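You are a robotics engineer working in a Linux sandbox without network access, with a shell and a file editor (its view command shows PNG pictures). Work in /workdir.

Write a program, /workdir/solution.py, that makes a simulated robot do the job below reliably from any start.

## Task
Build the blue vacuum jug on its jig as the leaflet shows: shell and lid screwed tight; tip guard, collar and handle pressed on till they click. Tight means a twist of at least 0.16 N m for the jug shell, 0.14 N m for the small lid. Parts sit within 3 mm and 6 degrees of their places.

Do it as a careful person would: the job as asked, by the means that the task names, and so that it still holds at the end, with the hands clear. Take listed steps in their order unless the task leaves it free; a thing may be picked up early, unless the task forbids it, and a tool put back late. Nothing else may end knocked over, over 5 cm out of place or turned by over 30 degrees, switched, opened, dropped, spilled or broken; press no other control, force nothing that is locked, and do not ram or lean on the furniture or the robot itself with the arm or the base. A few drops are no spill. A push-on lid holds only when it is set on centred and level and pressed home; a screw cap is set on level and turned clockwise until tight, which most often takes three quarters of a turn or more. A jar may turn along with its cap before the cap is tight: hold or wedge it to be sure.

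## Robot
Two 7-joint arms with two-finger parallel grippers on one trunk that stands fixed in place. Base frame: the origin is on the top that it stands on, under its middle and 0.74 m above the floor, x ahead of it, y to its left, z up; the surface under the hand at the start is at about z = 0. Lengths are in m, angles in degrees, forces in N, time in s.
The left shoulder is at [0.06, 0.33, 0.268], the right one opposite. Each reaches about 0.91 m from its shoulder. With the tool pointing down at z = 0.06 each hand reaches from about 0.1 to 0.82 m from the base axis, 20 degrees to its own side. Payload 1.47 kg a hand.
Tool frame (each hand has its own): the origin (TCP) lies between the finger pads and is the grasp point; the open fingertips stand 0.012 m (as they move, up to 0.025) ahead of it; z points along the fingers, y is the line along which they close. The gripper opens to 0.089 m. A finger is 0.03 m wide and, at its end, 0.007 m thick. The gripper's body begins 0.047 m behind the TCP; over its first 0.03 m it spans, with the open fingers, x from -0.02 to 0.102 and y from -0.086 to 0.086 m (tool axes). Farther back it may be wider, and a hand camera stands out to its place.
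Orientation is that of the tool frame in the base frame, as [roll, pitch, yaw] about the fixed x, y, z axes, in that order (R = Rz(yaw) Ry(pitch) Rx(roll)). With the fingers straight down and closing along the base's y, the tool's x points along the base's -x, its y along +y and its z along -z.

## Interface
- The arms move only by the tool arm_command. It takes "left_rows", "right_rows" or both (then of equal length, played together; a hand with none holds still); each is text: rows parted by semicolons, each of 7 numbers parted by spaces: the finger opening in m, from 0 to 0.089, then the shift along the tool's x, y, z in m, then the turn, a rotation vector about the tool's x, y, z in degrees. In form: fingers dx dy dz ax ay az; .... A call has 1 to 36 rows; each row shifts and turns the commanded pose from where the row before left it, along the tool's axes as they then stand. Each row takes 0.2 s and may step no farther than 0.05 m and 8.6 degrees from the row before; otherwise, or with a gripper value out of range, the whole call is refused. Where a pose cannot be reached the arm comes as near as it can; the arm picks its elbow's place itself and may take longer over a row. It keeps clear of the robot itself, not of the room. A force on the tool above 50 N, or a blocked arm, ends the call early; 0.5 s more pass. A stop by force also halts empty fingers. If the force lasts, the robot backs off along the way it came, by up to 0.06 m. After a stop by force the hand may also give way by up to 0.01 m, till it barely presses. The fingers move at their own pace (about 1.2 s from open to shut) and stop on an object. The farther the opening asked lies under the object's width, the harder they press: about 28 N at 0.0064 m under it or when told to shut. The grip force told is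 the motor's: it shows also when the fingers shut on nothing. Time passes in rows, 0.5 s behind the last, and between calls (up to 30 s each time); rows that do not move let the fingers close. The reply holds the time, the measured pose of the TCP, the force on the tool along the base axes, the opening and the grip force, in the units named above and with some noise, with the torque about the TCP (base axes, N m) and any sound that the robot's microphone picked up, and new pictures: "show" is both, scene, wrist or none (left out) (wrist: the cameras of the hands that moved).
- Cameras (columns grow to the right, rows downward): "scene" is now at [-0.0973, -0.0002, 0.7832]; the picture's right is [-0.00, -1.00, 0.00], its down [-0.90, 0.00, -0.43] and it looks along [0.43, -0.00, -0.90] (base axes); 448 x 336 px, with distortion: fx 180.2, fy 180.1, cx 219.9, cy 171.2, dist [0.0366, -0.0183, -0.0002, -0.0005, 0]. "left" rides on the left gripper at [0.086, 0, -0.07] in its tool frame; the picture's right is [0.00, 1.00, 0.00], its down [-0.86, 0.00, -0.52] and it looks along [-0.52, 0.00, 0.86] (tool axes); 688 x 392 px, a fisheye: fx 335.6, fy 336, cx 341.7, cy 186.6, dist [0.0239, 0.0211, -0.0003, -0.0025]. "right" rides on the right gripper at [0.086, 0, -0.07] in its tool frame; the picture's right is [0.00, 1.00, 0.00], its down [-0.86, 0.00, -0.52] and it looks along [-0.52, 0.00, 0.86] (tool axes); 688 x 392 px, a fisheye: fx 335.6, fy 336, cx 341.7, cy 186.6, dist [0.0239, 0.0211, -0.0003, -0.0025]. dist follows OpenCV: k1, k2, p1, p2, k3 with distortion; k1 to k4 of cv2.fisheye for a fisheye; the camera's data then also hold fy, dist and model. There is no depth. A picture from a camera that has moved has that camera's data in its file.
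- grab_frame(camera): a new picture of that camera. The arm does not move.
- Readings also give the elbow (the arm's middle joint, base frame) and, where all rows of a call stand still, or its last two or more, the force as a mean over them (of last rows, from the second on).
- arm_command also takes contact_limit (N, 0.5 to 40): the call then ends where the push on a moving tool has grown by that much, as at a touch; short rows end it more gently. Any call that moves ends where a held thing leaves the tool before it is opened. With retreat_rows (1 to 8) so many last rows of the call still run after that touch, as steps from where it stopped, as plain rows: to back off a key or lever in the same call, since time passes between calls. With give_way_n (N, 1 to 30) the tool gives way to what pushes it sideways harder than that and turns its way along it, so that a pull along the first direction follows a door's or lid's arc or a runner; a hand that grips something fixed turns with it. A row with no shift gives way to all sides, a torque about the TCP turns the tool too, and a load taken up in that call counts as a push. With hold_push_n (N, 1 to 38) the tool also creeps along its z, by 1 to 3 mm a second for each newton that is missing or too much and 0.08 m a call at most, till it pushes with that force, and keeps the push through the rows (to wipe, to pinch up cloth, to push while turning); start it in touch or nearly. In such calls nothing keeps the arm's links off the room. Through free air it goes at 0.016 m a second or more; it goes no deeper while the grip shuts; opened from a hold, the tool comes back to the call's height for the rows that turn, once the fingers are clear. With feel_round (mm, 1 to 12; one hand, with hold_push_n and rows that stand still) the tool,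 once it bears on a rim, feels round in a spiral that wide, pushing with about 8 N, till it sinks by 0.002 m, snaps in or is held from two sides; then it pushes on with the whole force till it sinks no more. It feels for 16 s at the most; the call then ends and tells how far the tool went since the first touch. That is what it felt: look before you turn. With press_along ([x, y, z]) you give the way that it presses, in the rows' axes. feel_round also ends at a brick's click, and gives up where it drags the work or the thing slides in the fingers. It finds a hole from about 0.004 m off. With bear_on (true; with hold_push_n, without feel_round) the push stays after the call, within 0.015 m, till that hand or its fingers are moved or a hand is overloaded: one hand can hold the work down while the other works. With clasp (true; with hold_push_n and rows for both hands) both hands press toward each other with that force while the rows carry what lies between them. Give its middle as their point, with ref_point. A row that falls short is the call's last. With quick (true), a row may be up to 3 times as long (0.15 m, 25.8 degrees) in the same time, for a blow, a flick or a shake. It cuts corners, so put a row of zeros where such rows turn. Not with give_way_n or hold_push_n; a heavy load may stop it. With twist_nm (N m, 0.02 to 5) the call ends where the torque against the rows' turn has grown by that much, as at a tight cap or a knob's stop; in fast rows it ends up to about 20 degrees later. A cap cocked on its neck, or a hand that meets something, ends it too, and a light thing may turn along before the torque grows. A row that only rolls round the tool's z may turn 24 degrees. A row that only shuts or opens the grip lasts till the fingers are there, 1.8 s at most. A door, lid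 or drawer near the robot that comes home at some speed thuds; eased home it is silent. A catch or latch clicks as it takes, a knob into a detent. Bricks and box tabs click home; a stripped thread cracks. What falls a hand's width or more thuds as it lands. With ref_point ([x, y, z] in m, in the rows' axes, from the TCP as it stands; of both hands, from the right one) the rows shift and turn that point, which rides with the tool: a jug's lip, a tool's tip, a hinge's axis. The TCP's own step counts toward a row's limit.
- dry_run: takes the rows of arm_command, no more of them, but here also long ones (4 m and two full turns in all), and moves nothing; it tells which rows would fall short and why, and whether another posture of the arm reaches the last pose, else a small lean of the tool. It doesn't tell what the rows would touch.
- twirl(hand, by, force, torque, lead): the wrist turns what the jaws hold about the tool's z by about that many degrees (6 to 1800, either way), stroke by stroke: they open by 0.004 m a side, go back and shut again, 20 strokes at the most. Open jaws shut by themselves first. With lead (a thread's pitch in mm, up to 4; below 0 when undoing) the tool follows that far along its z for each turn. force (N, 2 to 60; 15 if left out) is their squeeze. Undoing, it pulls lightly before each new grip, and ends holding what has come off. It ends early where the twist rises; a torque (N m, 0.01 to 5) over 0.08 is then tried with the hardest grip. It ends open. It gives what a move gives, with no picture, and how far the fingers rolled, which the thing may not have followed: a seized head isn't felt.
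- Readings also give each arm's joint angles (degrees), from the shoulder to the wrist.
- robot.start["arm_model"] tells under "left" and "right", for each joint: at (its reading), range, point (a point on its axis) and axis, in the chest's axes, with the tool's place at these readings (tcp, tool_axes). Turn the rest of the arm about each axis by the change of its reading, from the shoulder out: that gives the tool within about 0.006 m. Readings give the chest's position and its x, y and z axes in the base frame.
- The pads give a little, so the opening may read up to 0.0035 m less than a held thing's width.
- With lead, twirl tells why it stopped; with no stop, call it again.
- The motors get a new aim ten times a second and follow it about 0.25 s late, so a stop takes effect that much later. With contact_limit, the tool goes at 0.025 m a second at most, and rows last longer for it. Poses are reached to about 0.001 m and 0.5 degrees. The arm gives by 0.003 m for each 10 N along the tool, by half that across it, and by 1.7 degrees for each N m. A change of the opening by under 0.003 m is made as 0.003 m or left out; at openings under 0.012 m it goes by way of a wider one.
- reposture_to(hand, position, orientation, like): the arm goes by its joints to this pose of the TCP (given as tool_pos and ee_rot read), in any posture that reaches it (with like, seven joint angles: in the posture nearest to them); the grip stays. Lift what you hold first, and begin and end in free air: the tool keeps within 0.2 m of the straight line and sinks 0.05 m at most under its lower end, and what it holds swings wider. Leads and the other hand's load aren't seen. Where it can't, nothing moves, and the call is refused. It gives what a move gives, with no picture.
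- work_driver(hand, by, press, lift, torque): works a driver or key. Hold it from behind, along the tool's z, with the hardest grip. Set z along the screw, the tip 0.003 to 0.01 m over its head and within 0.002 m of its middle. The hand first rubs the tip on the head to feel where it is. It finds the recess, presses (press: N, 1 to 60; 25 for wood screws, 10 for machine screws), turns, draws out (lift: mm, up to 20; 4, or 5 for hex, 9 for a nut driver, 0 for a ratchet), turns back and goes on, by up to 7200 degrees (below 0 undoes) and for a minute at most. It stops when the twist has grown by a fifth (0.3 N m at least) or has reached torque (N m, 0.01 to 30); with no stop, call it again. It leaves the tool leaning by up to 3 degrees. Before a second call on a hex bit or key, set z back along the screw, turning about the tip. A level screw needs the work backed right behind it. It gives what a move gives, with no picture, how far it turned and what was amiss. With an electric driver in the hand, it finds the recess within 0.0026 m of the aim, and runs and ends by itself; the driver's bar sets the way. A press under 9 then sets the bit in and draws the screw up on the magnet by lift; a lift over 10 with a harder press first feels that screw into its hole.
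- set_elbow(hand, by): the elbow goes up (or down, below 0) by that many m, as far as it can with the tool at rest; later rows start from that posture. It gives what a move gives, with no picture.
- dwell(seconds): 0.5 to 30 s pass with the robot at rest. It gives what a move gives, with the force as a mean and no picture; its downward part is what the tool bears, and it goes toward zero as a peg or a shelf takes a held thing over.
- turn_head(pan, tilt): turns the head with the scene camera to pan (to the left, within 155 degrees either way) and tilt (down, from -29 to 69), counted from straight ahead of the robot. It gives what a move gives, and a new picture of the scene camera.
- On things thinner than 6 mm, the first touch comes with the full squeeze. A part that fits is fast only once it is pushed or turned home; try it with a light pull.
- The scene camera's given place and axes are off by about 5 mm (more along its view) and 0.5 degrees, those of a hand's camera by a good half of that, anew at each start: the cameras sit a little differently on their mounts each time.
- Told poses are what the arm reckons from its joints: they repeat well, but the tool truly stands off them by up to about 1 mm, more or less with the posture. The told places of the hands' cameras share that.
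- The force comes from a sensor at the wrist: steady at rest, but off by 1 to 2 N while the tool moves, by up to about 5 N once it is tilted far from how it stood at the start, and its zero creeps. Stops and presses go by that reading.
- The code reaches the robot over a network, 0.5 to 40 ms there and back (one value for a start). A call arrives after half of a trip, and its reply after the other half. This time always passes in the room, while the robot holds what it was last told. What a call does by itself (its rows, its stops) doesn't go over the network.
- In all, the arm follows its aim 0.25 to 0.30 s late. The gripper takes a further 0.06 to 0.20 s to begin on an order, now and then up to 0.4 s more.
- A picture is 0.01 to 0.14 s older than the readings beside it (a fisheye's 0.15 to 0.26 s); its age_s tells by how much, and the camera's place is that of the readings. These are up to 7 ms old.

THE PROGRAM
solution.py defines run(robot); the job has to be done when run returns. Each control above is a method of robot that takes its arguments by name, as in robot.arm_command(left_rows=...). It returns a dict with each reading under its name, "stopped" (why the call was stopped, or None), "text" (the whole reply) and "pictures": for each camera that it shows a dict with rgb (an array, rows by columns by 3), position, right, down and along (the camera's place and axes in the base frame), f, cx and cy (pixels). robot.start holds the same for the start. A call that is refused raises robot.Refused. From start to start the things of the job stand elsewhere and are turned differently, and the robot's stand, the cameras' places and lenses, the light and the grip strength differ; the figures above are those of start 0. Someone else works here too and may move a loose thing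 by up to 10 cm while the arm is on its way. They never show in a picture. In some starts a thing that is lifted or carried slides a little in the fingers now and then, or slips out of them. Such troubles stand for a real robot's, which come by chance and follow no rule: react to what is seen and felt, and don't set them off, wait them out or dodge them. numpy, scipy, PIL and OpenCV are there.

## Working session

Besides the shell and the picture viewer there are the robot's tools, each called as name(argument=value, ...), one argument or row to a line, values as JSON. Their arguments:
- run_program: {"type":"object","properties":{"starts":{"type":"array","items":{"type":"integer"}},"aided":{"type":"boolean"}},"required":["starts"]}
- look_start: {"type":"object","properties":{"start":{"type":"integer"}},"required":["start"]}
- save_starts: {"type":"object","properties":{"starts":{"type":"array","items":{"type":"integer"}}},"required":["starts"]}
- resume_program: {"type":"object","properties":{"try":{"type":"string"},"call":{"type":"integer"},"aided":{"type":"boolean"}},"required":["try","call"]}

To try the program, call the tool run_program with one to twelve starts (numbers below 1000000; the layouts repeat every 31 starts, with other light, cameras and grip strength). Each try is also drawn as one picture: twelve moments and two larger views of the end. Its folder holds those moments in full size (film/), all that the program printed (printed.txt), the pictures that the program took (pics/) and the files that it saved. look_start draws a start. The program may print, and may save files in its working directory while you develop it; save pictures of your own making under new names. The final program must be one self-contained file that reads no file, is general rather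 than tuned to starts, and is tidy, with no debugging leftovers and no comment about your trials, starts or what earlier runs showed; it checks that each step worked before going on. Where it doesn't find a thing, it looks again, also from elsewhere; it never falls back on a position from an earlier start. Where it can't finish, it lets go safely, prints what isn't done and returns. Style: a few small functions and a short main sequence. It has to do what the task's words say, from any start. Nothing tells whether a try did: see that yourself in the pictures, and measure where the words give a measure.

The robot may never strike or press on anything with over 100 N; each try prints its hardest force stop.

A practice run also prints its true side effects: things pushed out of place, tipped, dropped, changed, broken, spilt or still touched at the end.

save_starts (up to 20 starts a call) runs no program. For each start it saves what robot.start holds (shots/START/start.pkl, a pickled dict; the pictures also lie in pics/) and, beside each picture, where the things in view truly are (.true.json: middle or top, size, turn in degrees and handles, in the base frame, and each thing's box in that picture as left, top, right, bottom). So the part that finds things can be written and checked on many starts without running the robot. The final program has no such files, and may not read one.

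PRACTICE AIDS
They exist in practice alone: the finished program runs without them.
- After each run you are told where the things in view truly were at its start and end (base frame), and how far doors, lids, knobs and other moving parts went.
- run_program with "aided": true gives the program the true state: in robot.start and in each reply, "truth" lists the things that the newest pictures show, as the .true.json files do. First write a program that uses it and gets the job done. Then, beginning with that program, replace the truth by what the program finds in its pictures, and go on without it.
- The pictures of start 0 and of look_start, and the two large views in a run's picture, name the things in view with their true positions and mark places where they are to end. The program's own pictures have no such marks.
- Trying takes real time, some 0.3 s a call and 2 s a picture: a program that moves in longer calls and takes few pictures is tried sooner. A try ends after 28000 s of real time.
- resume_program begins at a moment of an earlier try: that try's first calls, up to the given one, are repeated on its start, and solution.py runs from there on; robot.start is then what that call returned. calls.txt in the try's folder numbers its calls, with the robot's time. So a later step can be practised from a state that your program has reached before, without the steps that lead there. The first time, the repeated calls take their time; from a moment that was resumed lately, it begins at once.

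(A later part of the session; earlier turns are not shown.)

```bash
cd /workdir && cat dev/lg.sh dev/lc.sh; sh dev/lg.sh 073_start311 170 | sed -n '/=== STEP trim/,$p' | head -120
```

```text
#!/bin/sh
# usage: lg.sh run [from-step-pattern]  -> non-call lines of the log
f=$(ls -d /workdir/runs/$1*|head -1)/log.txt
grep -v "^ *[0-9]* *[0-9]*s  *\. " $f | grep -v "s find \|^    \|^  File\|calibrate" | cut -c1-${2:-200}
#!/bin/sh
# usage: lc.sh run from to  -> compact log between call numbers
f=$(ls -d /workdir/runs/$1*|head -1)/log.txt
awk -v a=$2 -v b=$3 '$1+0>=a && $1+0<=b && $2 ~ /s$/' $f | sed -E "s/ +[0-9]+s +\. / /; s/'//g; s/contact_limit/cl/; s/hold_push_n/hp/; s/give_way_n/gw/; s/\{show: wrist\}/LOOK/; s/, /,/g; s/stopped in row [0-9]+ \([a-z]+ hand\): //; s/the force on the tool changed.*/TOUCH/; s/; the commanded.*//; s/q7 /q/; s/ +/ /g" | cut -c1-${4:-190}
484 1185s === STEP trim ring
484 1186s take trim ring left lean 0 rest 0 0 cost 0.0 [-28.  13.   0. 127.  -0.  40.  -8.]
488 1191s close_look trim ring [0.76, 0.93] [479.8 548.7   0. ] t0.0 y90.0 | err [-1.2 -2.3  0.2] truth t0 y14.0
493 1195s close_look trim ring [0.09, 0.11] [479.8 548.7   0. ] t0.0 y90.0 | err [-12.2 -66.3   0.2] truth t0 y14.0
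496 1198s PRINT trim ring: the fingers stand at 54.4 mm, not at 60.8
498 1200s PRINT trim ring: the left hand did not get there (it fell short)
500 1201s PRINT trim ring: the left hand did not get there (it fell short)
516 1222s scan trim ring at [0.48 0.55 0.02] h0.16 [0.65, 0.47, 0.18, 0.0] [493.8 608.5   1.1] t0.4 y46.5 | err [-0.2 -1.5  1.3] truth t0 y14.0
530 1245s scan trim ring at [0.49 0.61 0.  ] h0.015 [0.69, 0.69, 0.69, 0.69] [493.7 608.2   0.6] t0.6 y71.0 | err [-0.2 -1.8  0.7] truth t0 y14.0
532 1249s recover trim ring [493.8 608.2   0. ] t0.0 y49.7
532 1250s take trim ring left lean 0 rest 0 0 cost 0.0 [-33.  20.   0. 117.  -0.  43.  -3.]
536 1255s close_look trim ring [0.82, 0.91] [493.8 607.8   0. ] t0.0 y49.7 | err [-0.2 -2.2  0.1] truth t0 y14.0
540 1259s close_look trim ring [0.56, 0.59] [494.4 607.6   0. ] t0.0 y49.7 | err [ 0.4 -2.4  0.1] truth t0 y14.0
550 1277s refit trim ring [0.43, 0.64, 0.54] moved [-0.2  0.5  0.4] [-0.  0.  0.] | err [-0.8 -0.5 -0.6] truth t0 y-66.0
550 1277s line_up [0.87] [278.6 111.5 144. ] t0.0 y-30.0 shift [-1.7  2.3  0. ]
552 1279s lower -0.1
554 1299s lower -0.1
558 1305s inspect trim ring True [0.85] [-1.3  0.9 -2. ] t0.8 y-0.0 | err [-2.1  2.  -1.9] truth t0 y-65.0
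559 1306s === STEP collar
559 1307s take collar left lean 0 rest 0 0 cost 0.0 [ 49.  12.  30. 127.  -9.  43. -56.]
563 1312s close_look collar [0.16, 0.58] [ 153.1 -126.6    0. ] t0.0 y177.8 | err [-1.9  1.4  0. ] truth t0 y179.0
567 1317s close_look collar [0.37, 0.6] [ 152.4 -126.7    0. ] t0.0 y177.8 | err [-2.6  1.3  0. ] truth t0 y179.0
576 1334s refit collar [0.5, 0.71, 0.73] moved [-0.2 -0.4  0.1] [ 0. -0. -0.] | err [-0.6 -0.3  0. ] truth t0 y-89.0
576 1334s line_up [0.95] [278.9 111.5 149. ] t0.0 y-90.0 shift [-1.3  2.3  0. ]
578 1342s lower 0.1
602 1408s inspect collar True [0.69] [ 2.2  1.1 -0. ] t2.2 y1.6 | err [-0.5 -1.1 -0. ] truth t0 y-88.0
603 1410s === STEP handle
603 1411s take handle left lean 0 rest 0 0 cost 0.0 [ 53.  25.   0.  90.  -0.  65. -38.]
607 1417s close_look handle [0.14, 0.95] [ 413.4 -151.6    0. ] t0.0 y90.0 | err [-1.6 -0.6  0.5] truth t0 y90.0
612 1422s close_look handle [0.25, 0.94] [ 412.8 -150.7    0. ] t0.0 y90.0 | err [-2.2  0.3  0.5] truth t0 y90.0
624 1444s refit handle [0.43, 0.57, 0.61] moved [-0.1 -0.4  0.3] [ 0. -0. -0.] | err [-0.5  0.1  0.3] truth t1 y-90.0
624 1444s line_up [0.97] [277.6 167.4  68. ] t0.0 y-88.4 shift [-2.6  1.   0. ]
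626 1449s lower 0.0
643 1484s inspect handle True [0.79] [ 0.1 -0.3 -0.8] t0.1 y0.1 | err [-0.6 -0.8 -0.3] truth t0 y-88.0
645 1487s === STEP strainer
645 1487s take strainer left lean 0 rest 0 0 cost 0.0 [ 52.  14.   0. 118.  -0.  48. -28.]
649 1491s close_look strainer [0.14, 0.85] [363.4 -66.9   0. ] t0.0 y0.0 | err [-1.6  0.1  0. ] truth t0 y26.0
653 1494s close_look strainer [0.71, 0.83] [363.  -66.9   0. ] t0.0 y0.0 | err [-2.   0.1  0. ] truth t0 y26.0
663 1510s refit strainer [0.57, 0.84, 0.86] moved [-0.4  0.  -0.4] [0. 0. 0.] | err [-1.   0.3 -0. ] truth t0 y56.0
663 1510s line_up [0.9] [278.9 112.3 129. ] t0.0 y30.0 shift [-1.3  3.1  0. ]
666 1522s lower 13.6
669 1549s lower -17.7
673 1553s inspect strainer False [0.1] [-1.   1.4 -0.1] t0.6 y0.0 | err [ 30.1  90.1 132.9] truth t79 y143.0
673 1553s PRINT strainer: it is not seen in its place
686 1571s scan strainer at [0.28 0.11 0.17] h0.04 [0.0, 0.0, 0.0, 0.0] [276.  108.8 130. ] t1.3 y0.0 | err [ 28.8  86.2 134. ] truth t79 y143.0
700 1595s scan strainer at [0.28 0.11 0.02] h0.16 [0.51, 0.0, 0.0, 0.0] [245.8   3.7  15.2] t78.7 y-59.4 | err [-0.4  1.3  2.3] truth t79 y143.0
715 1623s scan strainer at [0.25 0.02 0.  ] h0.015 [0.5, 0.5, 0.49, 0.49] [245.6   2.7  16.2] t80.3 y10.5 | err [-0.7  0.3  2.7] truth t79 y143.0
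718 1630s recover strainer [245.6   2.7  14.2] t80.3 y88.2
718 1633s PRINT moving the strainer to a free place
718 1633s take strainer left lean 95 rest 45 10 cost 15.7 [ 63.   2.   0. 136.  -9.  54. -23.]
723 1640s close_look strainer [0.42, 0.55] [245.7   2.   14.2] t80.3 y89.0 | err [-0.9 -0.3  0.7] truth t79 y143.0
727 1644s close_look strainer [0.27, 0.61] [245.2   1.8  14.2] t80.3 y89.0 | err [-1.4 -0.5  0.7] truth t79 y143.0
737 1658s refit strainer [0.38, 0.76, 0.76] moved [-0.2 -0.5  0.4] [ 0. -0. -0.] | err [0.2 1.4 0.7] truth t44 y-130.0
740 1663s lower -0.7
743 1666s restage strainer True [260.  489.2   9.7] t45.0 y-150.0
757 1686s scan strainer at [0.25 0.48 0.02] h0.16 [0.45, 0.0, 0.0, 0.0] [244.4 479.9  14.2] t79.9 y119.5 | err [-0.7 -0.1  0.9] truth t79 y-96.0
771 1708s scan strainer at [0.23 0.47 0.  ] h0.015 [0.52, 0.52, 0.52, 0.52] [244.5 479.7  13.4] t79.6 y119.4 | err [-0.6 -0.3  0.2] truth t79 y-96.0
774 1714s recover strainer [244.5 479.7  13.7] t79.6 y-151.2
774 1718s PRINT moving the strainer to a free place
774 1718s take strainer left lean 85 rest 15 3 cost 6.8 [-61. -28.   0. 166.  17.  58. 139.]
779 1726s close_look strainer [0.51, 0.86] [244.4 479.   13.7] t79.6 y-150.9 | err [-0.7 -1.   0.4] truth t79 y-96.0
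783 1730s close_look strainer [0.73, 0.82] [244.4 479.3  13.7] t79.6 y-150.9 | err [-0.7 -0.7  0.4] truth t79 y-96.0
795 1750s refit strainer [0.69, 0.88, 0.88] moved [-0.1 -0.2  0.4] [ 0. -0.  0.] | err [-1.2  0.8 -0.5] truth t15 y-165.0
798 1754s lower -0.9
801 1757s restage strainer True [ 200.  -110.8    3.4] t15.0 y179.4
816 1780s scan strainer at [ 0.19 -0.11  0.02] h0.16 [0.54, 0.53, 0.0, 0.0] [ 201.8 -112.3    0.3] t0.4 y-67.9 | err [ 0.7 -0.3  0.3] truth t0 y-166.0
829 1803s scan strainer at [ 0.2  -0.11  0.  ] h0.015 [0.54, 0.53, 0.53, 0.53] [ 201.7 -112.5   -0.4] t0.6 y-67.3 | err [ 0.5 -0.4 -0.4] truth t0 y-166.0
831 1807s recover strainer [ 201.5 -112.4    0. ] t0.0 y150.5
831 1808s take strainer left lean 0 rest 0 0 cost 0.0 [ 72.   7.   0. 127.  -0.  46.   3.]
835 1813s close_look strainer [0.21, 0.89] [ 199.4 -111.     0. ] t0.0 y150.5 | err [-1.6  1.   0. ] truth t0 y-166.0
839 1817s close_look strainer [0.75, 0.84] [ 199.1 -110.9    0. ] t0.0 y150.5 | err [-1.9  1.1  0. ] truth t0 y-166.0
848 1833s refit strainer [0.47, 0.84, 0.87] moved [-0.1 -0.   0.7] [ 0.  0. -0.] | err [-0.6  0.2 -0.2] truth t0 y-137.0
848 1833s line_up [0.93] [278.8 111.9 129. ] t0.0 y-180.0 shift [-1.5  2.7  0. ]
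851 1840s lower -18.4
855 1845s inspect strainer False [0.07] [ 0.2 -6.3 -0.1] t0.2 y-0.0 | err [156.5 -17.8 132.9] truth t79 y-95.0
855 1845s PRINT strainer: it is not seen in its place
868 1865s scan strainer at [0.28 0.11 0.17] h0.04 [0.0, 0.0, 0.0, 0.0] [277.2 109.  130.3] t2.1 y0.1 | err [154.4 -27.  134.3] truth t79 y-95.0
883 1889s scan strainer at [0.28 0.11 0.02] h0.16 [0.52, 0.0, 0.0, 0.0] [101.9 135.4  15.1] t79.1 y-119.3 | err [0.3 2.  2.1] truth t79 y-95.0
900 1915s scan strainer at [0.12 0.14 0.  ] h0.015 [0.53, 0.53, 0.53, 0.53] [101.5 134.6  13.6] t79.5 y44.1 | err [-0.   0.9  0.4] truth t79 y-95.0
904 1922s recover strainer [101.5 134.6  13.6] t79.5 y6.5
904 1925s PRINT moving the strainer to a free place
904 1925s take strainer right lean 65 rest 10 2 cost 4.9 [  74.   24.    0.  106.   11.   64. -116.]
909 1933s close_look strainer [0.38, 0.68] [101.6 132.7  13.6] t79.5 y7.2 | err [ 0.1 -0.7  0.4] truth t79 y-95.0
914 1938s close_look strainer [0.51, 0.54] [101.1 132.8  13.6] t79.5 y7.2 | err [-0.5 -0.6  0.4] truth t79 y-95.0
924 1954s refit strainer [0.44, 0.57, 0.71] moved [ 1.2  0.2 -0.1] [-0.  1.  0.] | err [ 0.2  0.1 -2.3] truth t7 y98.0
927 1960s lower -2.7
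930 1962s restage strainer True [ 260.  -190.8    2.3] t10.0 y-119.8
945 1982s scan strainer at [ 0.26 -0.19  0.02] h0.16 [0.52, 0.46, 0.23, 0.0] [ 258.7 -192.6   -0.1] t0.2 y110.3 | err [-0.4 -0.5 -0.1] truth t0 y98.0
959 2007s scan strainer at [ 0.26 -0.19 -0.  ] h0.015 [0.53, 0.51, 0.51, 0.51] [ 258.6 -192.4   -0.3] t0.2 y-42.4 | err [-0.4 -0.4 -0.3] truth t0 y98.0
962 2013s recover strainer [ 258.6 -192.4    0. ] t0.0 y-153.5
962 2014s take strainer left lean 0 rest 0 0 cost 0.0 [ 69.  23.   0. 104.  -0.  52.  -4.]
966 2020s close_look strainer [0.18, 0.87] [ 256.1 -191.6    0. ] t0.0 y-153.5 | err [-2.9  0.4 -0. ] truth t0 y98.0
970 2024s close_look strainer [0.74, 0.86] [ 256.4 -191.6    0. ] t0.0 y-153.5 | err [-2.6  0.4 -0. ] truth t0 y98.0
980 2041s refit strainer [0.32, 0.51, 0.6] moved [-0.2  0.  -1.2] [-0. -0. -0.] | err [-0.   1.2 -0.7] truth t3 y125.0
980 2042s line_up [0.94] [278.8 111.9 129. ] t0.0 y-120.0 shift [-1.4  2.6  0. ]
983 2049s lower -19.4
987 2053s inspect strainer False [0.07] [ 1.7 -5.5  0.3] t0.6 y-0.0 | err [ -81.8 -183.1  133.3] truth t79 y120.0
987 2053s PRINT strainer: it is not seen in its place
987 2053s Traceback (most recent call last):
jug.Trouble: it is not seen in its place

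During handling of the above exception, another exception occurred:

Traceback (most recent call last):
SystemError: dev abort

987 2053s END
```

View /workdir/runs/073_start311/film.png

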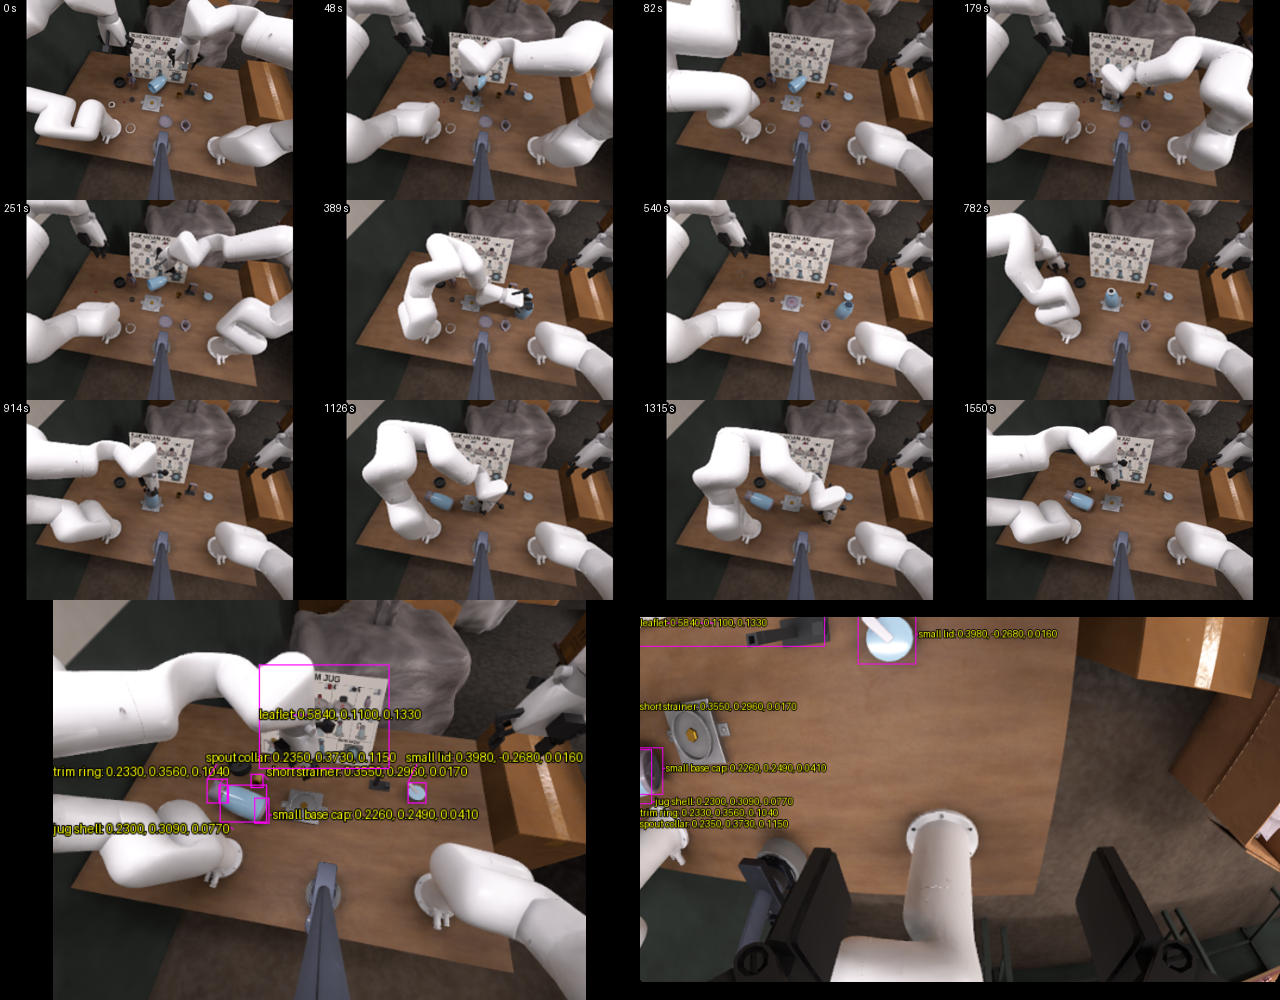

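```bash
cd /workdir && sh dev/lc.sh 073_start311 655 676 220
```

```text
655 arm l 2 1004.4 [0.3631,-0.0671,0.0607] [179.8,-0.1,-80.0] q-27.0 F [0.2,0.4,0.0] M [-0.06,0.02,0.0] w 0.0403 16.8 
656 arm l 1 LOOK 1005.1 [0.3631,-0.0671,0.0607] [179.8,-0.1,-80.0] q-27.0 F [0.1,0.4,-0.1] M [-0.07,0.01,0.0] w 0.0403 16.9 
657 arm l 4 1006.5 [0.363,-0.0673,0.0769] [179.9,-0.1,-80.0] q-27.0 F [0.0,0.4,-0.5] M [-0.07,-0.02,-0.01] w 0.0403 16.5 
658 arm l 4 1007.9 [0.3629,-0.0673,0.1206] [179.9,-0.1,-80.0] q-27.0 F [0.3,0.3,-0.3] M [-0.06,0.03,0.0] w 0.0403 16.7 
659 rep l 1 1009.0 [0.4334,-0.0672,0.1709] [179.8,0.0,-80.0] q-33.2 F [0.1,0.5,-0.1] M [-0.08,-0.01,-0.01] w 0.0403 16.5 
660 rep l 1 1010.4 [0.3621,0.0185,0.2559] [-179.7,0.1,-64.9] q-18.8 F [0.0,0.5,-0.2] M [-0.09,-0.02,0.0] w 0.0403 16.4 
661 rep l 1 1011.6 [0.2797,0.1095,0.2862] [-179.9,-0.1,-49.9] q-5.7 F [0.3,0.2,-0.1] M [-0.05,0.03,0.0] w 0.0403 16.9 
662 arm l 3 {cl: 6} 1013.2 [0.2803,0.1088,0.2601] [-179.9,0.1,-50.0] q-5.8 F [0.2,0.6,-0.4] M [-0.09,0.01,0.0] w 0.0403 16.6 
663 arm l 1 LOOK 1013.9 [0.2803,0.1088,0.2603] [-179.9,0.0,-50.0] q-5.8 F [0.2,0.2,-0.6] M [-0.05,0.0,0.0] w 0.0403 16.9 
663 1510s refit strainer [0.57,0.84,0.86] moved [-0.4 0. -0.4] [0. 0. 0.] | err [-1. 0.3 -0. ] truth t0 y56.0
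663 1510s line_up [0.9] [278.9 112.3 129. ] t0.0 y30.0 shift [-1.3 3.1 0. ]
664 arm l 1 1015.0 [0.2796,0.112,0.2528] [-179.9,0.0,-50.0] q-6.1 F [0.1,0.2,-0.5] M [-0.05,0.0,0.0] w 0.0403 16.9 
665 arm l 22 {cl: 4} 1018.1 [0.2798,0.1116,0.2207] [-180.0,0.0,-50.0] q-6.2 F [0.2,0.3,-0.4] M [-0.1,0.01,0.01] w 0.0403 16.5 ["TOUCH
666 arm l 11 {cl: 4} 1019.2 [0.2795,0.1107,0.2204] [-180.0,-0.1,-50.0] q-6.1 F [0.2,-0.3,-0.6] M [-0.06,-0.05,0.0] w 0.0403 16.8 ["TOUCH
666 1522s lower 13.6
667 arm l 2 1020.9 [0.2794,0.1115,0.2526] [-179.9,0.0,-50.0] q-6.2 F [0.1,0.3,-0.3] M [-0.07,-0.01,0.0] w 0.0403 16.3 
668 arm l 1 1021.7 [0.2779,0.1113,0.2524] [-179.9,0.0,-50.0] q-6.1 F [0.3,0.4,-0.4] M [-0.07,0.03,0.01] w 0.0403 16.3 
669 arm l 22 {cl: 4} 1027.4 [0.278,0.1123,0.1891] [-180.0,0.0,-50.0] q-6.3 F [-0.1,0.3,-0.2] M [-0.06,-0.03,0.0] w 0.0403 16.2 
669 1549s lower -17.7
670 arm l 2 1028.7 [0.278,0.1122,0.1891] [-180.0,0.0,-50.0] q-6.3 F [0.1,0.5,-0.1] M [-0.09,0.0,0.0] w 0.05 0.0 [heard: thud]
671 arm l 3 1029.9 [0.2784,0.112,0.2001] [-180.0,0.0,-50.0] q-6.3 F [0.1,0.3,-0.1] M [-0.05,0.01,-0.01] w 0.05 0.1 
672 arm l 3 1031.0 [0.2778,0.1122,0.2456] [-179.9,0.0,-50.0] q-6.4 F [0.1,0.4,-0.4] M [-0.08,0.0,0.0] w 0.05 0.0 
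673 arm l 1 LOOK 1031.8 [0.2781,0.1118,0.2457] [-179.9,0.0,-50.0] q-6.4 F [0.2,0.5,-0.1] M [-0.09,0.01,0.0] w 0.05 0.0 
673 1553s inspect strainer False [0.1] [-1. 1.4 -0.1] t0.6 y0.0 | err [ 30.1 90.1 132.9] truth t79 y143.0
673 1553s PRINT strainer: it is not seen in its place
674 rep l 1 1033.8 [0.3299,0.3601,0.3603] [179.9,-0.2,0.0] q-6.2 F [0.2,0.5,-0.2] M [-0.09,0.01,0.0] w 0.05 0.1 
675 rep l 1 1035.6 [0.3352,0.2307,0.3313] [-179.9,0.0,-80.1] q-59.8 F [0.3,0.3,-0.2] M [-0.05,0.04,0.0] w 0.05 0.0 
676 rep l 1 1037.4 [0.2744,0.1072,0.3014] [179.9,0.3,-160.3] q-113.9 F [0.5,0.4,-0.2] M [-0.09,0.05,0.01] w 0.05 0.1 
```

```bash
cd /workdir && sh dev/lg.sh 073_start319 170 | sed -n '/=== STEP trim/,$p' | head -120
```

```text
412 1094s === STEP trim ring
412 1095s take trim ring left lean 0 rest 0 0 cost 0.0 [ 50.  28.   0. 104.   0.  47.  -0.]
416 1100s close_look trim ring [0.37, 0.98] [ 425.6 -103.3    0. ] t0.0 y0.0 | err [-1.4 -1.3  0.1] truth t0 y-85.0
421 1104s close_look trim ring [0.21, 0.49] [ 425.4 -103.     0. ] t0.0 y0.0 | err [-1.6 -1.   0.1] truth t0 y-85.0
427 1112s PRINT trim ring: the left hand did not get there (stopped in row 5 (left hand): the held thing left the tool; the commanded pose is now the measured one)
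445 1138s scan trim ring at [ 0.43 -0.1   0.02] h0.16 [0.69, 0.69, 0.5, 0.45] [ 426.6 -101.7    0.2] t0.4 y52.3 | err [0.6 0.3 0.4] truth t0 y-84.0
458 1160s scan trim ring at [ 0.43 -0.1   0.  ] h0.015 [0.65, 0.65, 0.65, 0.64] [ 426.8 -101.7   -0.1] t0.7 y68.3 | err [0.8 0.3 0. ] truth t0 y-84.0
460 1166s recover trim ring [ 426.8 -101.7    0. ] t0.0 y-59.3
460 1167s take trim ring left lean 0 rest 0 0 cost 0.0 [ 50.  28.   0. 104.   0.  48.   0.]
464 1173s close_look trim ring [0.39, 0.96] [ 425.4 -102.9    0. ] t0.0 y-59.3 | err [-0.6 -0.9  0.1] truth t0 y-84.0
468 1178s close_look trim ring [0.23, 0.44] [ 425.4 -102.9    0. ] t0.0 y-59.3 | err [-0.6 -0.9  0.1] truth t0 y-84.0
475 1186s PRINT trim ring: the left hand did not get there (stopped (left hand): the held thing left the tool; the commanded pose is now the measured one)
493 1208s scan trim ring at [ 0.36 -0.1   0.02] h0.16 [0.68, 0.5, 0.47, 0.36] [365.4 -81.2   1.2] t0.3 y131.3 | err [0.4 0.8 1.3] truth t0 y-167.0
510 1230s scan trim ring at [ 0.37 -0.08  0.  ] h0.015 [0.68, 0.68, 0.68, 0.68] [365.3 -81.1  -0.3] t0.5 y145.2 | err [ 0.3  0.9 -0.1] truth t0 y-167.0
513 1234s recover trim ring [365.3 -81.1   0. ] t0.0 y-29.9
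513 1235s take trim ring left lean 0 rest 0 0 cost 0.0 [ 53.  19.   0. 118.   0.  43. -16.]
517 1240s close_look trim ring [0.3, 0.99] [363.4 -83.    0. ] t0.0 y-29.9 | err [-1.6 -1.   0.1] truth t0 y-167.0
522 1245s close_look trim ring [0.21, 0.37] [363.4 -83.    0. ] t0.0 y-29.9 | err [-1.6 -1.   0.1] truth t0 y-167.0
528 1254s PRINT trim ring: the left hand did not get there (stopped in row 4 (left hand): the held thing left the tool; the commanded pose is now the measured one)
546 1280s scan trim ring at [ 0.36 -0.08  0.02] h0.16 [0.66, 0.49, 0.48, 0.44] [348.  -87.    0.8] t0.6 y135.2 | err [ 0. -0.  1.] truth t0 y-171.0
564 1308s scan trim ring at [ 0.35 -0.09  0.  ] h0.015 [0.67, 0.67, 0.67, 0.67] [348.2 -87.1  -0.4] t0.7 y-124.9 | err [ 0.2 -0.1 -0.2] truth t0 y-171.0
567 1313s recover trim ring [348.2 -87.1   0. ] t0.0 y-75.1
567 1314s take trim ring left lean 0 rest 0 0 cost 0.0 [ 55.  19.   0. 119.   0.  42. -20.]
571 1319s close_look trim ring [0.39, 0.96] [347.1 -88.3   0. ] t0.0 y-75.1 | err [-0.9 -1.3  0.1] truth t0 y-171.0
575 1323s close_look trim ring [0.19, 0.46] [346.6 -87.8   0. ] t0.0 y-75.1 | err [-1.4 -0.8  0.1] truth t0 y-171.0
584 1338s refit trim ring [0.72, 0.76, 0.75] moved [ 0.  0. -0.] [0. 0. 0.] | err [ 0.1 -0.7 -0.4] truth t0 y-160.0
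584 1339s line_up [0.99] [279.4   9.2 144. ] t0.0 y-60.1 shift [-0.8 -1.   0. ]
586 1341s lower -0.3
588 1360s lower -0.4
592 1366s inspect trim ring True [0.86] [-0.7 -0.5 -0.7] t2.6 y0.0 | err [-1.4  0.7 -0.6] truth t0 y-160.0
594 1368s === STEP collar
594 1369s take collar right lean 0 rest 0 0 cost 0.0 [-66. -40.  30. 171.  26.  48.  -0.]
598 1375s close_look collar [0.2, 0.74] [ 238.7 -489.8    0. ] t0.0 y118.3 | err [ 0.7  0.2 -0. ] truth t0 y118.0
602 1381s close_look collar [0.48, 0.49] [ 238.9 -489.9    0. ] t0.0 y118.3 | err [ 0.9  0.1 -0. ] truth t0 y118.0
613 1403s refit collar [0.48, 0.58, 0.56] moved [ 0. -0. -0.] [0.  0.  4.5] | err [0.5 0.9 0.6] truth t0 y-95.0
613 1403s line_up [0.98] [280.4  10.1 149. ] t0.0 y-90.1 shift [ 0.3 -0.2  0. ]
615 1412s lower 0.7
626 1440s inspect collar True [0.66] [-1.  -0.7  1.2] t0.6 y-0.3 | err [-0.1  0.   1.2] truth t0 y-90.0
628 1442s === STEP handle
628 1443s take handle right lean 0 rest 0 0 cost 0.0 [ 14. -17.   0. 141.  -0.  56. 104.]
632 1449s close_look handle [0.84, 0.97] [ 415.7 -251.4    0. ] t0.0 y90.0 | err [ 0.7 -0.4  0.5] truth t0 y90.0
636 1453s close_look handle [0.99, 0.98] [ 415.8 -251.4    0. ] t0.0 y90.0 | err [ 0.8 -0.4  0.5] truth t0 y90.0
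647 1475s refit handle [0.35, 0.61, 0.7] moved [-0.2  0.2 -0.7] [ 0. -0.  0.] | err [-0.6  1.2  0.3] truth t1 y-90.0
647 1475s line_up [0.97] [280.5  67.8  68. ] t0.0 y-90.4 shift [0.3 0.3 0. ]
650 1486s lower 0.8
665 1516s inspect handle True [0.75] [ 0.9 -1.2 -2.5] t0.6 y-0.7 | err [-0.1 -0.9 -2. ] truth t0 y-90.0
667 1518s === STEP strainer
667 1519s take strainer left lean 0 rest 0 0 cost 0.0 [ 76.  -8.   0. 145.   0.  43.  -4.]
672 1525s close_look strainer [0.25, 0.92] [152.5 -39.    0. ] t0.0 y0.0 | err [-1.5 -1.   0. ] truth t0 y-137.0
677 1529s close_look strainer [0.33, 0.54] [152.7 -38.    0. ] t0.0 y0.0 | err [-1.3  0.   0. ] truth t0 y-137.0
687 1545s refit strainer [0.85, 0.91, 0.92] moved [ 0. -0.  0.] [-0. -0.  0.] | err [-0.6 -0.3  0.3] truth t0 y-107.0
687 1545s line_up [0.97] [279.4   9.3 129. ] t0.0 y29.9 shift [-0.8 -1.   0. ]
691 1557s lower 10.8
694 1569s lower 45.9
697 1576s lower 46.0
700 1581s lower 45.6
703 1587s lower 45.8
706 1592s lower 45.8
709 1596s lower 45.6
712 1601s lower 45.9
715 1605s lower 45.9
718 1610s lower 45.3
721 1618s lower 46.4
724 1624s lower 45.2
727 1627s lower 45.9
730 1632s lower 45.6
733 1636s lower 45.3
736 1644s lower 45.7
739 1649s lower 45.0
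742 1654s lower 45.8
745 1659s lower 45.4
748 1667s lower 46.0
751 1672s lower 45.3
751 1672s PRINT strainer: it stays 11 mm too high
756 1696s refit strainer [0.47, 0.54, 0.82] moved [ 1.7 -0.1 -1.1] [-0.   4.8  0. ] | err [-0.3 -0.5  0.8] truth t4 y-46.0
759 1701s lower 0.7
764 1706s take strainer left lean 0 rest 0 0 cost 0.0 [-11.   1.   0. 135.   0.  44.  -1.]
768 1710s close_look strainer [0.54, 0.89] [480.3 409.5   0. ] t0.0 y90.0 | err [-0.7 -1.5  0. ] truth t0 y-46.0
772 1715s close_look strainer [0.54, 0.75] [480.1 409.5   0. ] t0.0 y90.0 | err [-0.9 -1.5  0. ] truth t0 y-46.0
782 1732s refit strainer [0.66, 0.87, 0.87] moved [ 0.2 -0.1  0.3] [-0. -0.  0.] | err [-1.1 -0.1 -1.2] truth t0 y-106.0
782 1732s line_up [0.48] [279.6   9.2 129. ] t0.0 y29.9 shift [-0.5 -1.1  0. ]
785 1737s lower 44.9
788 1744s lower 45.0
791 1751s lower 45.2
794 1759s lower 44.8
797 1764s lower 44.9
800 1770s lower 44.9
803 1776s lower 45.0
806 1784s lower 44.7
810 1794s lower 44.5
814 1803s lower 44.6
817 1809s lower 44.7
821 1818s lower 44.5
824 1823s lower 44.6
828 1831s lower 44.4
832 1839s lower 44.4
835 1844s lower 44.5
839 1853s lower 44.3
842 1858s lower 44.4
846 1866s lower 44.3
849 1872s lower 44.2
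853 1881s lower 44.1
853 1881s PRINT strainer: it stays 44 mm too high
858 1908s refit strainer [0.32, 0.85, 0.9] moved [-0.2 -0.  -1.7] [-0. -0. -0.] | err [-0.2 -0.7  0.5] truth t1 y-45.0
861 1912s lower 0.2
866 1917s take strainer left lean 0 rest 0 0 cost 0.0 [-11.   1.   0. 135.   0.  44.  -1.]
870 1922s close_look strainer [0.62, 0.91] [480.2 409.6   0. ] t0.0 y90.0 | err [-0.8 -1.4 -0. ] truth t0 y-45.0
874 1926s close_look strainer [0.57, 0.7] [480.1 409.4   0. ] t0.0 y90.0 | err [-0.9 -1.6 -0. ] truth t0 y-45.0
884 1943s refit strainer [0.84, 0.89, 0.9] moved [0. 0. 0.] [ 0. -0. -0.] | err [-1.4  0.1  0.1] truth t0 y-105.0
884 1943s line_up [0.49] [279.3   9.1 129. ] t0.0 y29.9 shift [-0.8 -1.2  0. ]
886 1948s lower 45.5
889 1958s lower 45.7
892 1964s lower 45.7
895 1972s lower 45.5
898 1980s lower 45.7
901 1989s lower 45.7
904 1997s lower 45.7
907 2004s lower 45.6
910 2011s lower 45.4
913 2018s lower 45.7
```

```bash
cd /workdir && sh dev/lc.sh 073_start319 684 698 220; echo; sh dev/lg.sh 073_start316 170 | sed -n '/=== STEP strainer/,$p' | head -30; grep -h "s lower" runs/073*/log.txt | wc -l; for r in runs/06[3-9]* runs/073*; do [ -f $r/log.txt ] && sed -n '/=== STEP strainer/,/=== STEP lid/p' $r/log.txt | grep "s lower" | awk -v r=$r 'BEGIN{printf "%s: ", r}{printf "%s ", $4}END{print ""}' | cut -c1-100; done
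```

```text
684 rep l 1 1067.8 [0.2101,0.0101,0.3357] [-180.0,0.0,-50.0] q13.8 F [0.3,1.6,-0.3] M [-0.23,0.04,0.01] w 0.0415 27.7 
685 rep l 1 1069.6 [0.2799,0.0102,0.2853] [-180.0,0.0,-50.1] q4.9 F [0.4,1.3,-0.2] M [-0.18,0.06,0.01] w 0.0415 27.8 
686 arm l 3 {cl: 6} 1071.9 [0.2804,0.0098,0.2606] [-180.0,0.0,-50.0] q4.9 F [0.4,1.3,-0.5] M [-0.18,0.06,0.02] w 0.0415 27.2 
687 arm l 1 LOOK 1072.6 [0.2803,0.0098,0.2606] [-180.0,0.0,-50.1] q4.9 F [0.5,1.4,-0.4] M [-0.2,0.08,0.01] w 0.0415 27.4 
687 1545s refit strainer [0.85,0.91,0.92] moved [ 0. -0. 0.] [-0. -0. 0.] | err [-0.6 -0.3 0.3] truth t0 y-107.0
687 1545s line_up [0.97] [279.4 9.3 129. ] t0.0 y29.9 shift [-0.8 -1. 0. ]
688 arm l 1 1073.8 [0.2793,0.0098,0.253] [-180.0,0.1,-50.1] q5.0 F [0.2,1.4,-0.2] M [-0.19,0.03,0.01] w 0.0415 27.3 
689 arm l 1 1074.5 [0.2793,0.0097,0.2513] [-180.0,0.0,-50.1] q5.0 F [0.2,1.2,-0.2] M [-0.17,0.03,0.02] w 0.0415 27.1 
690 arm l 22 {cl: 4} 1077.8 [0.2795,0.0088,0.2178] [-180.0,0.1,-50.0] q5.0 F [0.3,1.2,-0.5] M [-0.15,0.06,0.0] w 0.0415 27.0 ["TOUCH
691 arm l 10 {cl: 4} 1078.8 [0.2799,0.0085,0.2176] [-180.0,0.1,-50.0] q5.0 F [0.1,2.2,-0.1] M [-0.19,0.08,0.01] w 0.0415 26.8 ["TOUCH
691 1557s lower 10.8
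692 arm l 2 1079.8 [0.2791,0.0094,0.2529] [-180.0,0.0,-50.0] q4.9 F [0.4,1.3,-0.2] M [-0.17,0.07,0.01] w 0.0415 27.0 
693 arm l 1 1080.5 [0.2781,0.0093,0.2528] [-180.0,0.0,-50.1] q5.0 F [0.2,1.2,-0.3] M [-0.17,0.03,0.01] w 0.0415 27.0 
694 arm l 22 {cl: 4} 1081.5 [0.2782,0.0092,0.2527] [-180.0,0.1,-50.1] q5.0 F [0.5,1.2,-0.1] M [-0.17,0.07,0.01] w 0.0415 27.1 ["TOUCH
694 1569s lower 45.9
695 arm l 1 1082.2 [0.2784,0.0092,0.2517] [-180.0,0.0,-50.0] q5.0 F [0.1,1.5,0.2] M [-0.2,0.03,0.01] w 0.0415 27.0 
696 arm l 1 1083.0 [0.2792,0.0079,0.2521] [179.9,0.0,-50.1] q4.9 F [-0.4,2.0,2.5] M [-0.18,0.06,0.0] w 0.0415 27.4 
697 arm l 22 {cl: 4} 1084.0 [0.2789,0.008,0.2528] [-180.0,0.1,-50.1] q5.0 F [0.1,1.2,-0.3] M [-0.17,0.02,0.01] w 0.0415 27.1 ["TOUCH
697 1576s lower 46.0
698 arm l 1 1084.8 [0.279,0.0082,0.2519] [-180.0,0.0,-50.0] q5.0 F [0.1,1.2,-0.1] M [-0.18,0.01,0.01] w 0.0415 27.4 

464 1241s === STEP strainer
464 1242s take strainer left lean 0 rest 0 0 cost 0.0 [ 81. -32.   0. 165.   0.  47. -19.]
470 1250s close_look strainer [0.76, 0.91] [100.9  64.1   0. ] t0.0 y0.0 | err [-0.1  0.1  0. ] truth t0 y77.0
474 1255s close_look strainer [0.8, 0.76] [100.8  64.1   0. ] t0.0 y0.0 | err [-0.2  0.1  0. ] truth t0 y77.0
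480 1263s PRINT strainer: the left hand did not get there (stopped in row 1 (left hand): the held thing left the tool; the commanded pose is now the measured one)
484 1270s PRINT strainer: the left arm finds no way to its rest
507 1306s scan strainer at [0.1  0.06 0.02] h0.16 [0.45, 0.43, 0.0, 0.0] [84.2 81.  11.7] t79.3 y49.1 | err [-0.9  1.  -1.4] truth t79 y54.0
517 1328s scan TROUBLE the left arm finds no way to its rest []
517 1328s recover TROUBLE the left arm finds no way to its rest []
517 1328s PRINT strainer: the left arm finds no way to its rest
541 1367s scan strainer at [0.1  0.06 0.02] h0.16 [0.46, 0.46, 0.44, 0.0] [84.2 80.9 12.2] t78.9 y-134.2 | err [-0.7  1.  -0.7] truth t79 y54.0
551 1390s scan TROUBLE the left arm finds no way to its rest []
551 1390s recover TROUBLE the left arm finds no way to its rest []
551 1390s PRINT strainer: the left arm finds no way to its rest
551 1390s Traceback (most recent call last):
jug.Trouble: the left arm finds no way to its rest

During handling of the above exception, another exception occurred:

Traceback (most recent call last):
SystemError: dev abort

551 1390s END
289
runs/064_start220: 
runs/064_start221: 
runs/064_start222: 
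runs/064_start223: 0.4 
runs/064_start224: 
runs/064_start225: 
runs/064_start226: 
runs/064_start227: 
runs/064_start228: 
runs/064_start229: 1.0 
runs/068_start224: 
runs/069_start225: 
runs/069_start300: 1.0 
runs/069_start301: 0.8 
runs/069_start302: 1.2 
runs/069_start303: 0.7 
runs/069_start304: 0.8 
runs/069_start305: 1.0 
runs/069_start306: 1.0 
runs/069_start307: 0.8 
runs/069_start308: 1.2 
runs/069_start309: 0.9 
runs/069_start310: 
runs/073_start225: 0.8 
runs/073_start300: 0.9 
runs/073_start310: 1.1 
runs/073_start311: 13.6 -17.7 -0.7 -0.9 -18.4 -2.7 -19.4 
runs/073_start312: 1.8 
runs/073_start313: 1.6 
runs/073_start314: 0.3 
runs/073_start315: 0.4 
runs/073_start316: 
runs/073_start317: 0.0 
runs/073_start318: 0.8 
runs/073_start319: 10.8 45.9 46.0 45.6 45.8 45.8 45.6 45.9 45.9 45.3 46.4 45.2 45.9 45.6 45.3 45.7 4
```

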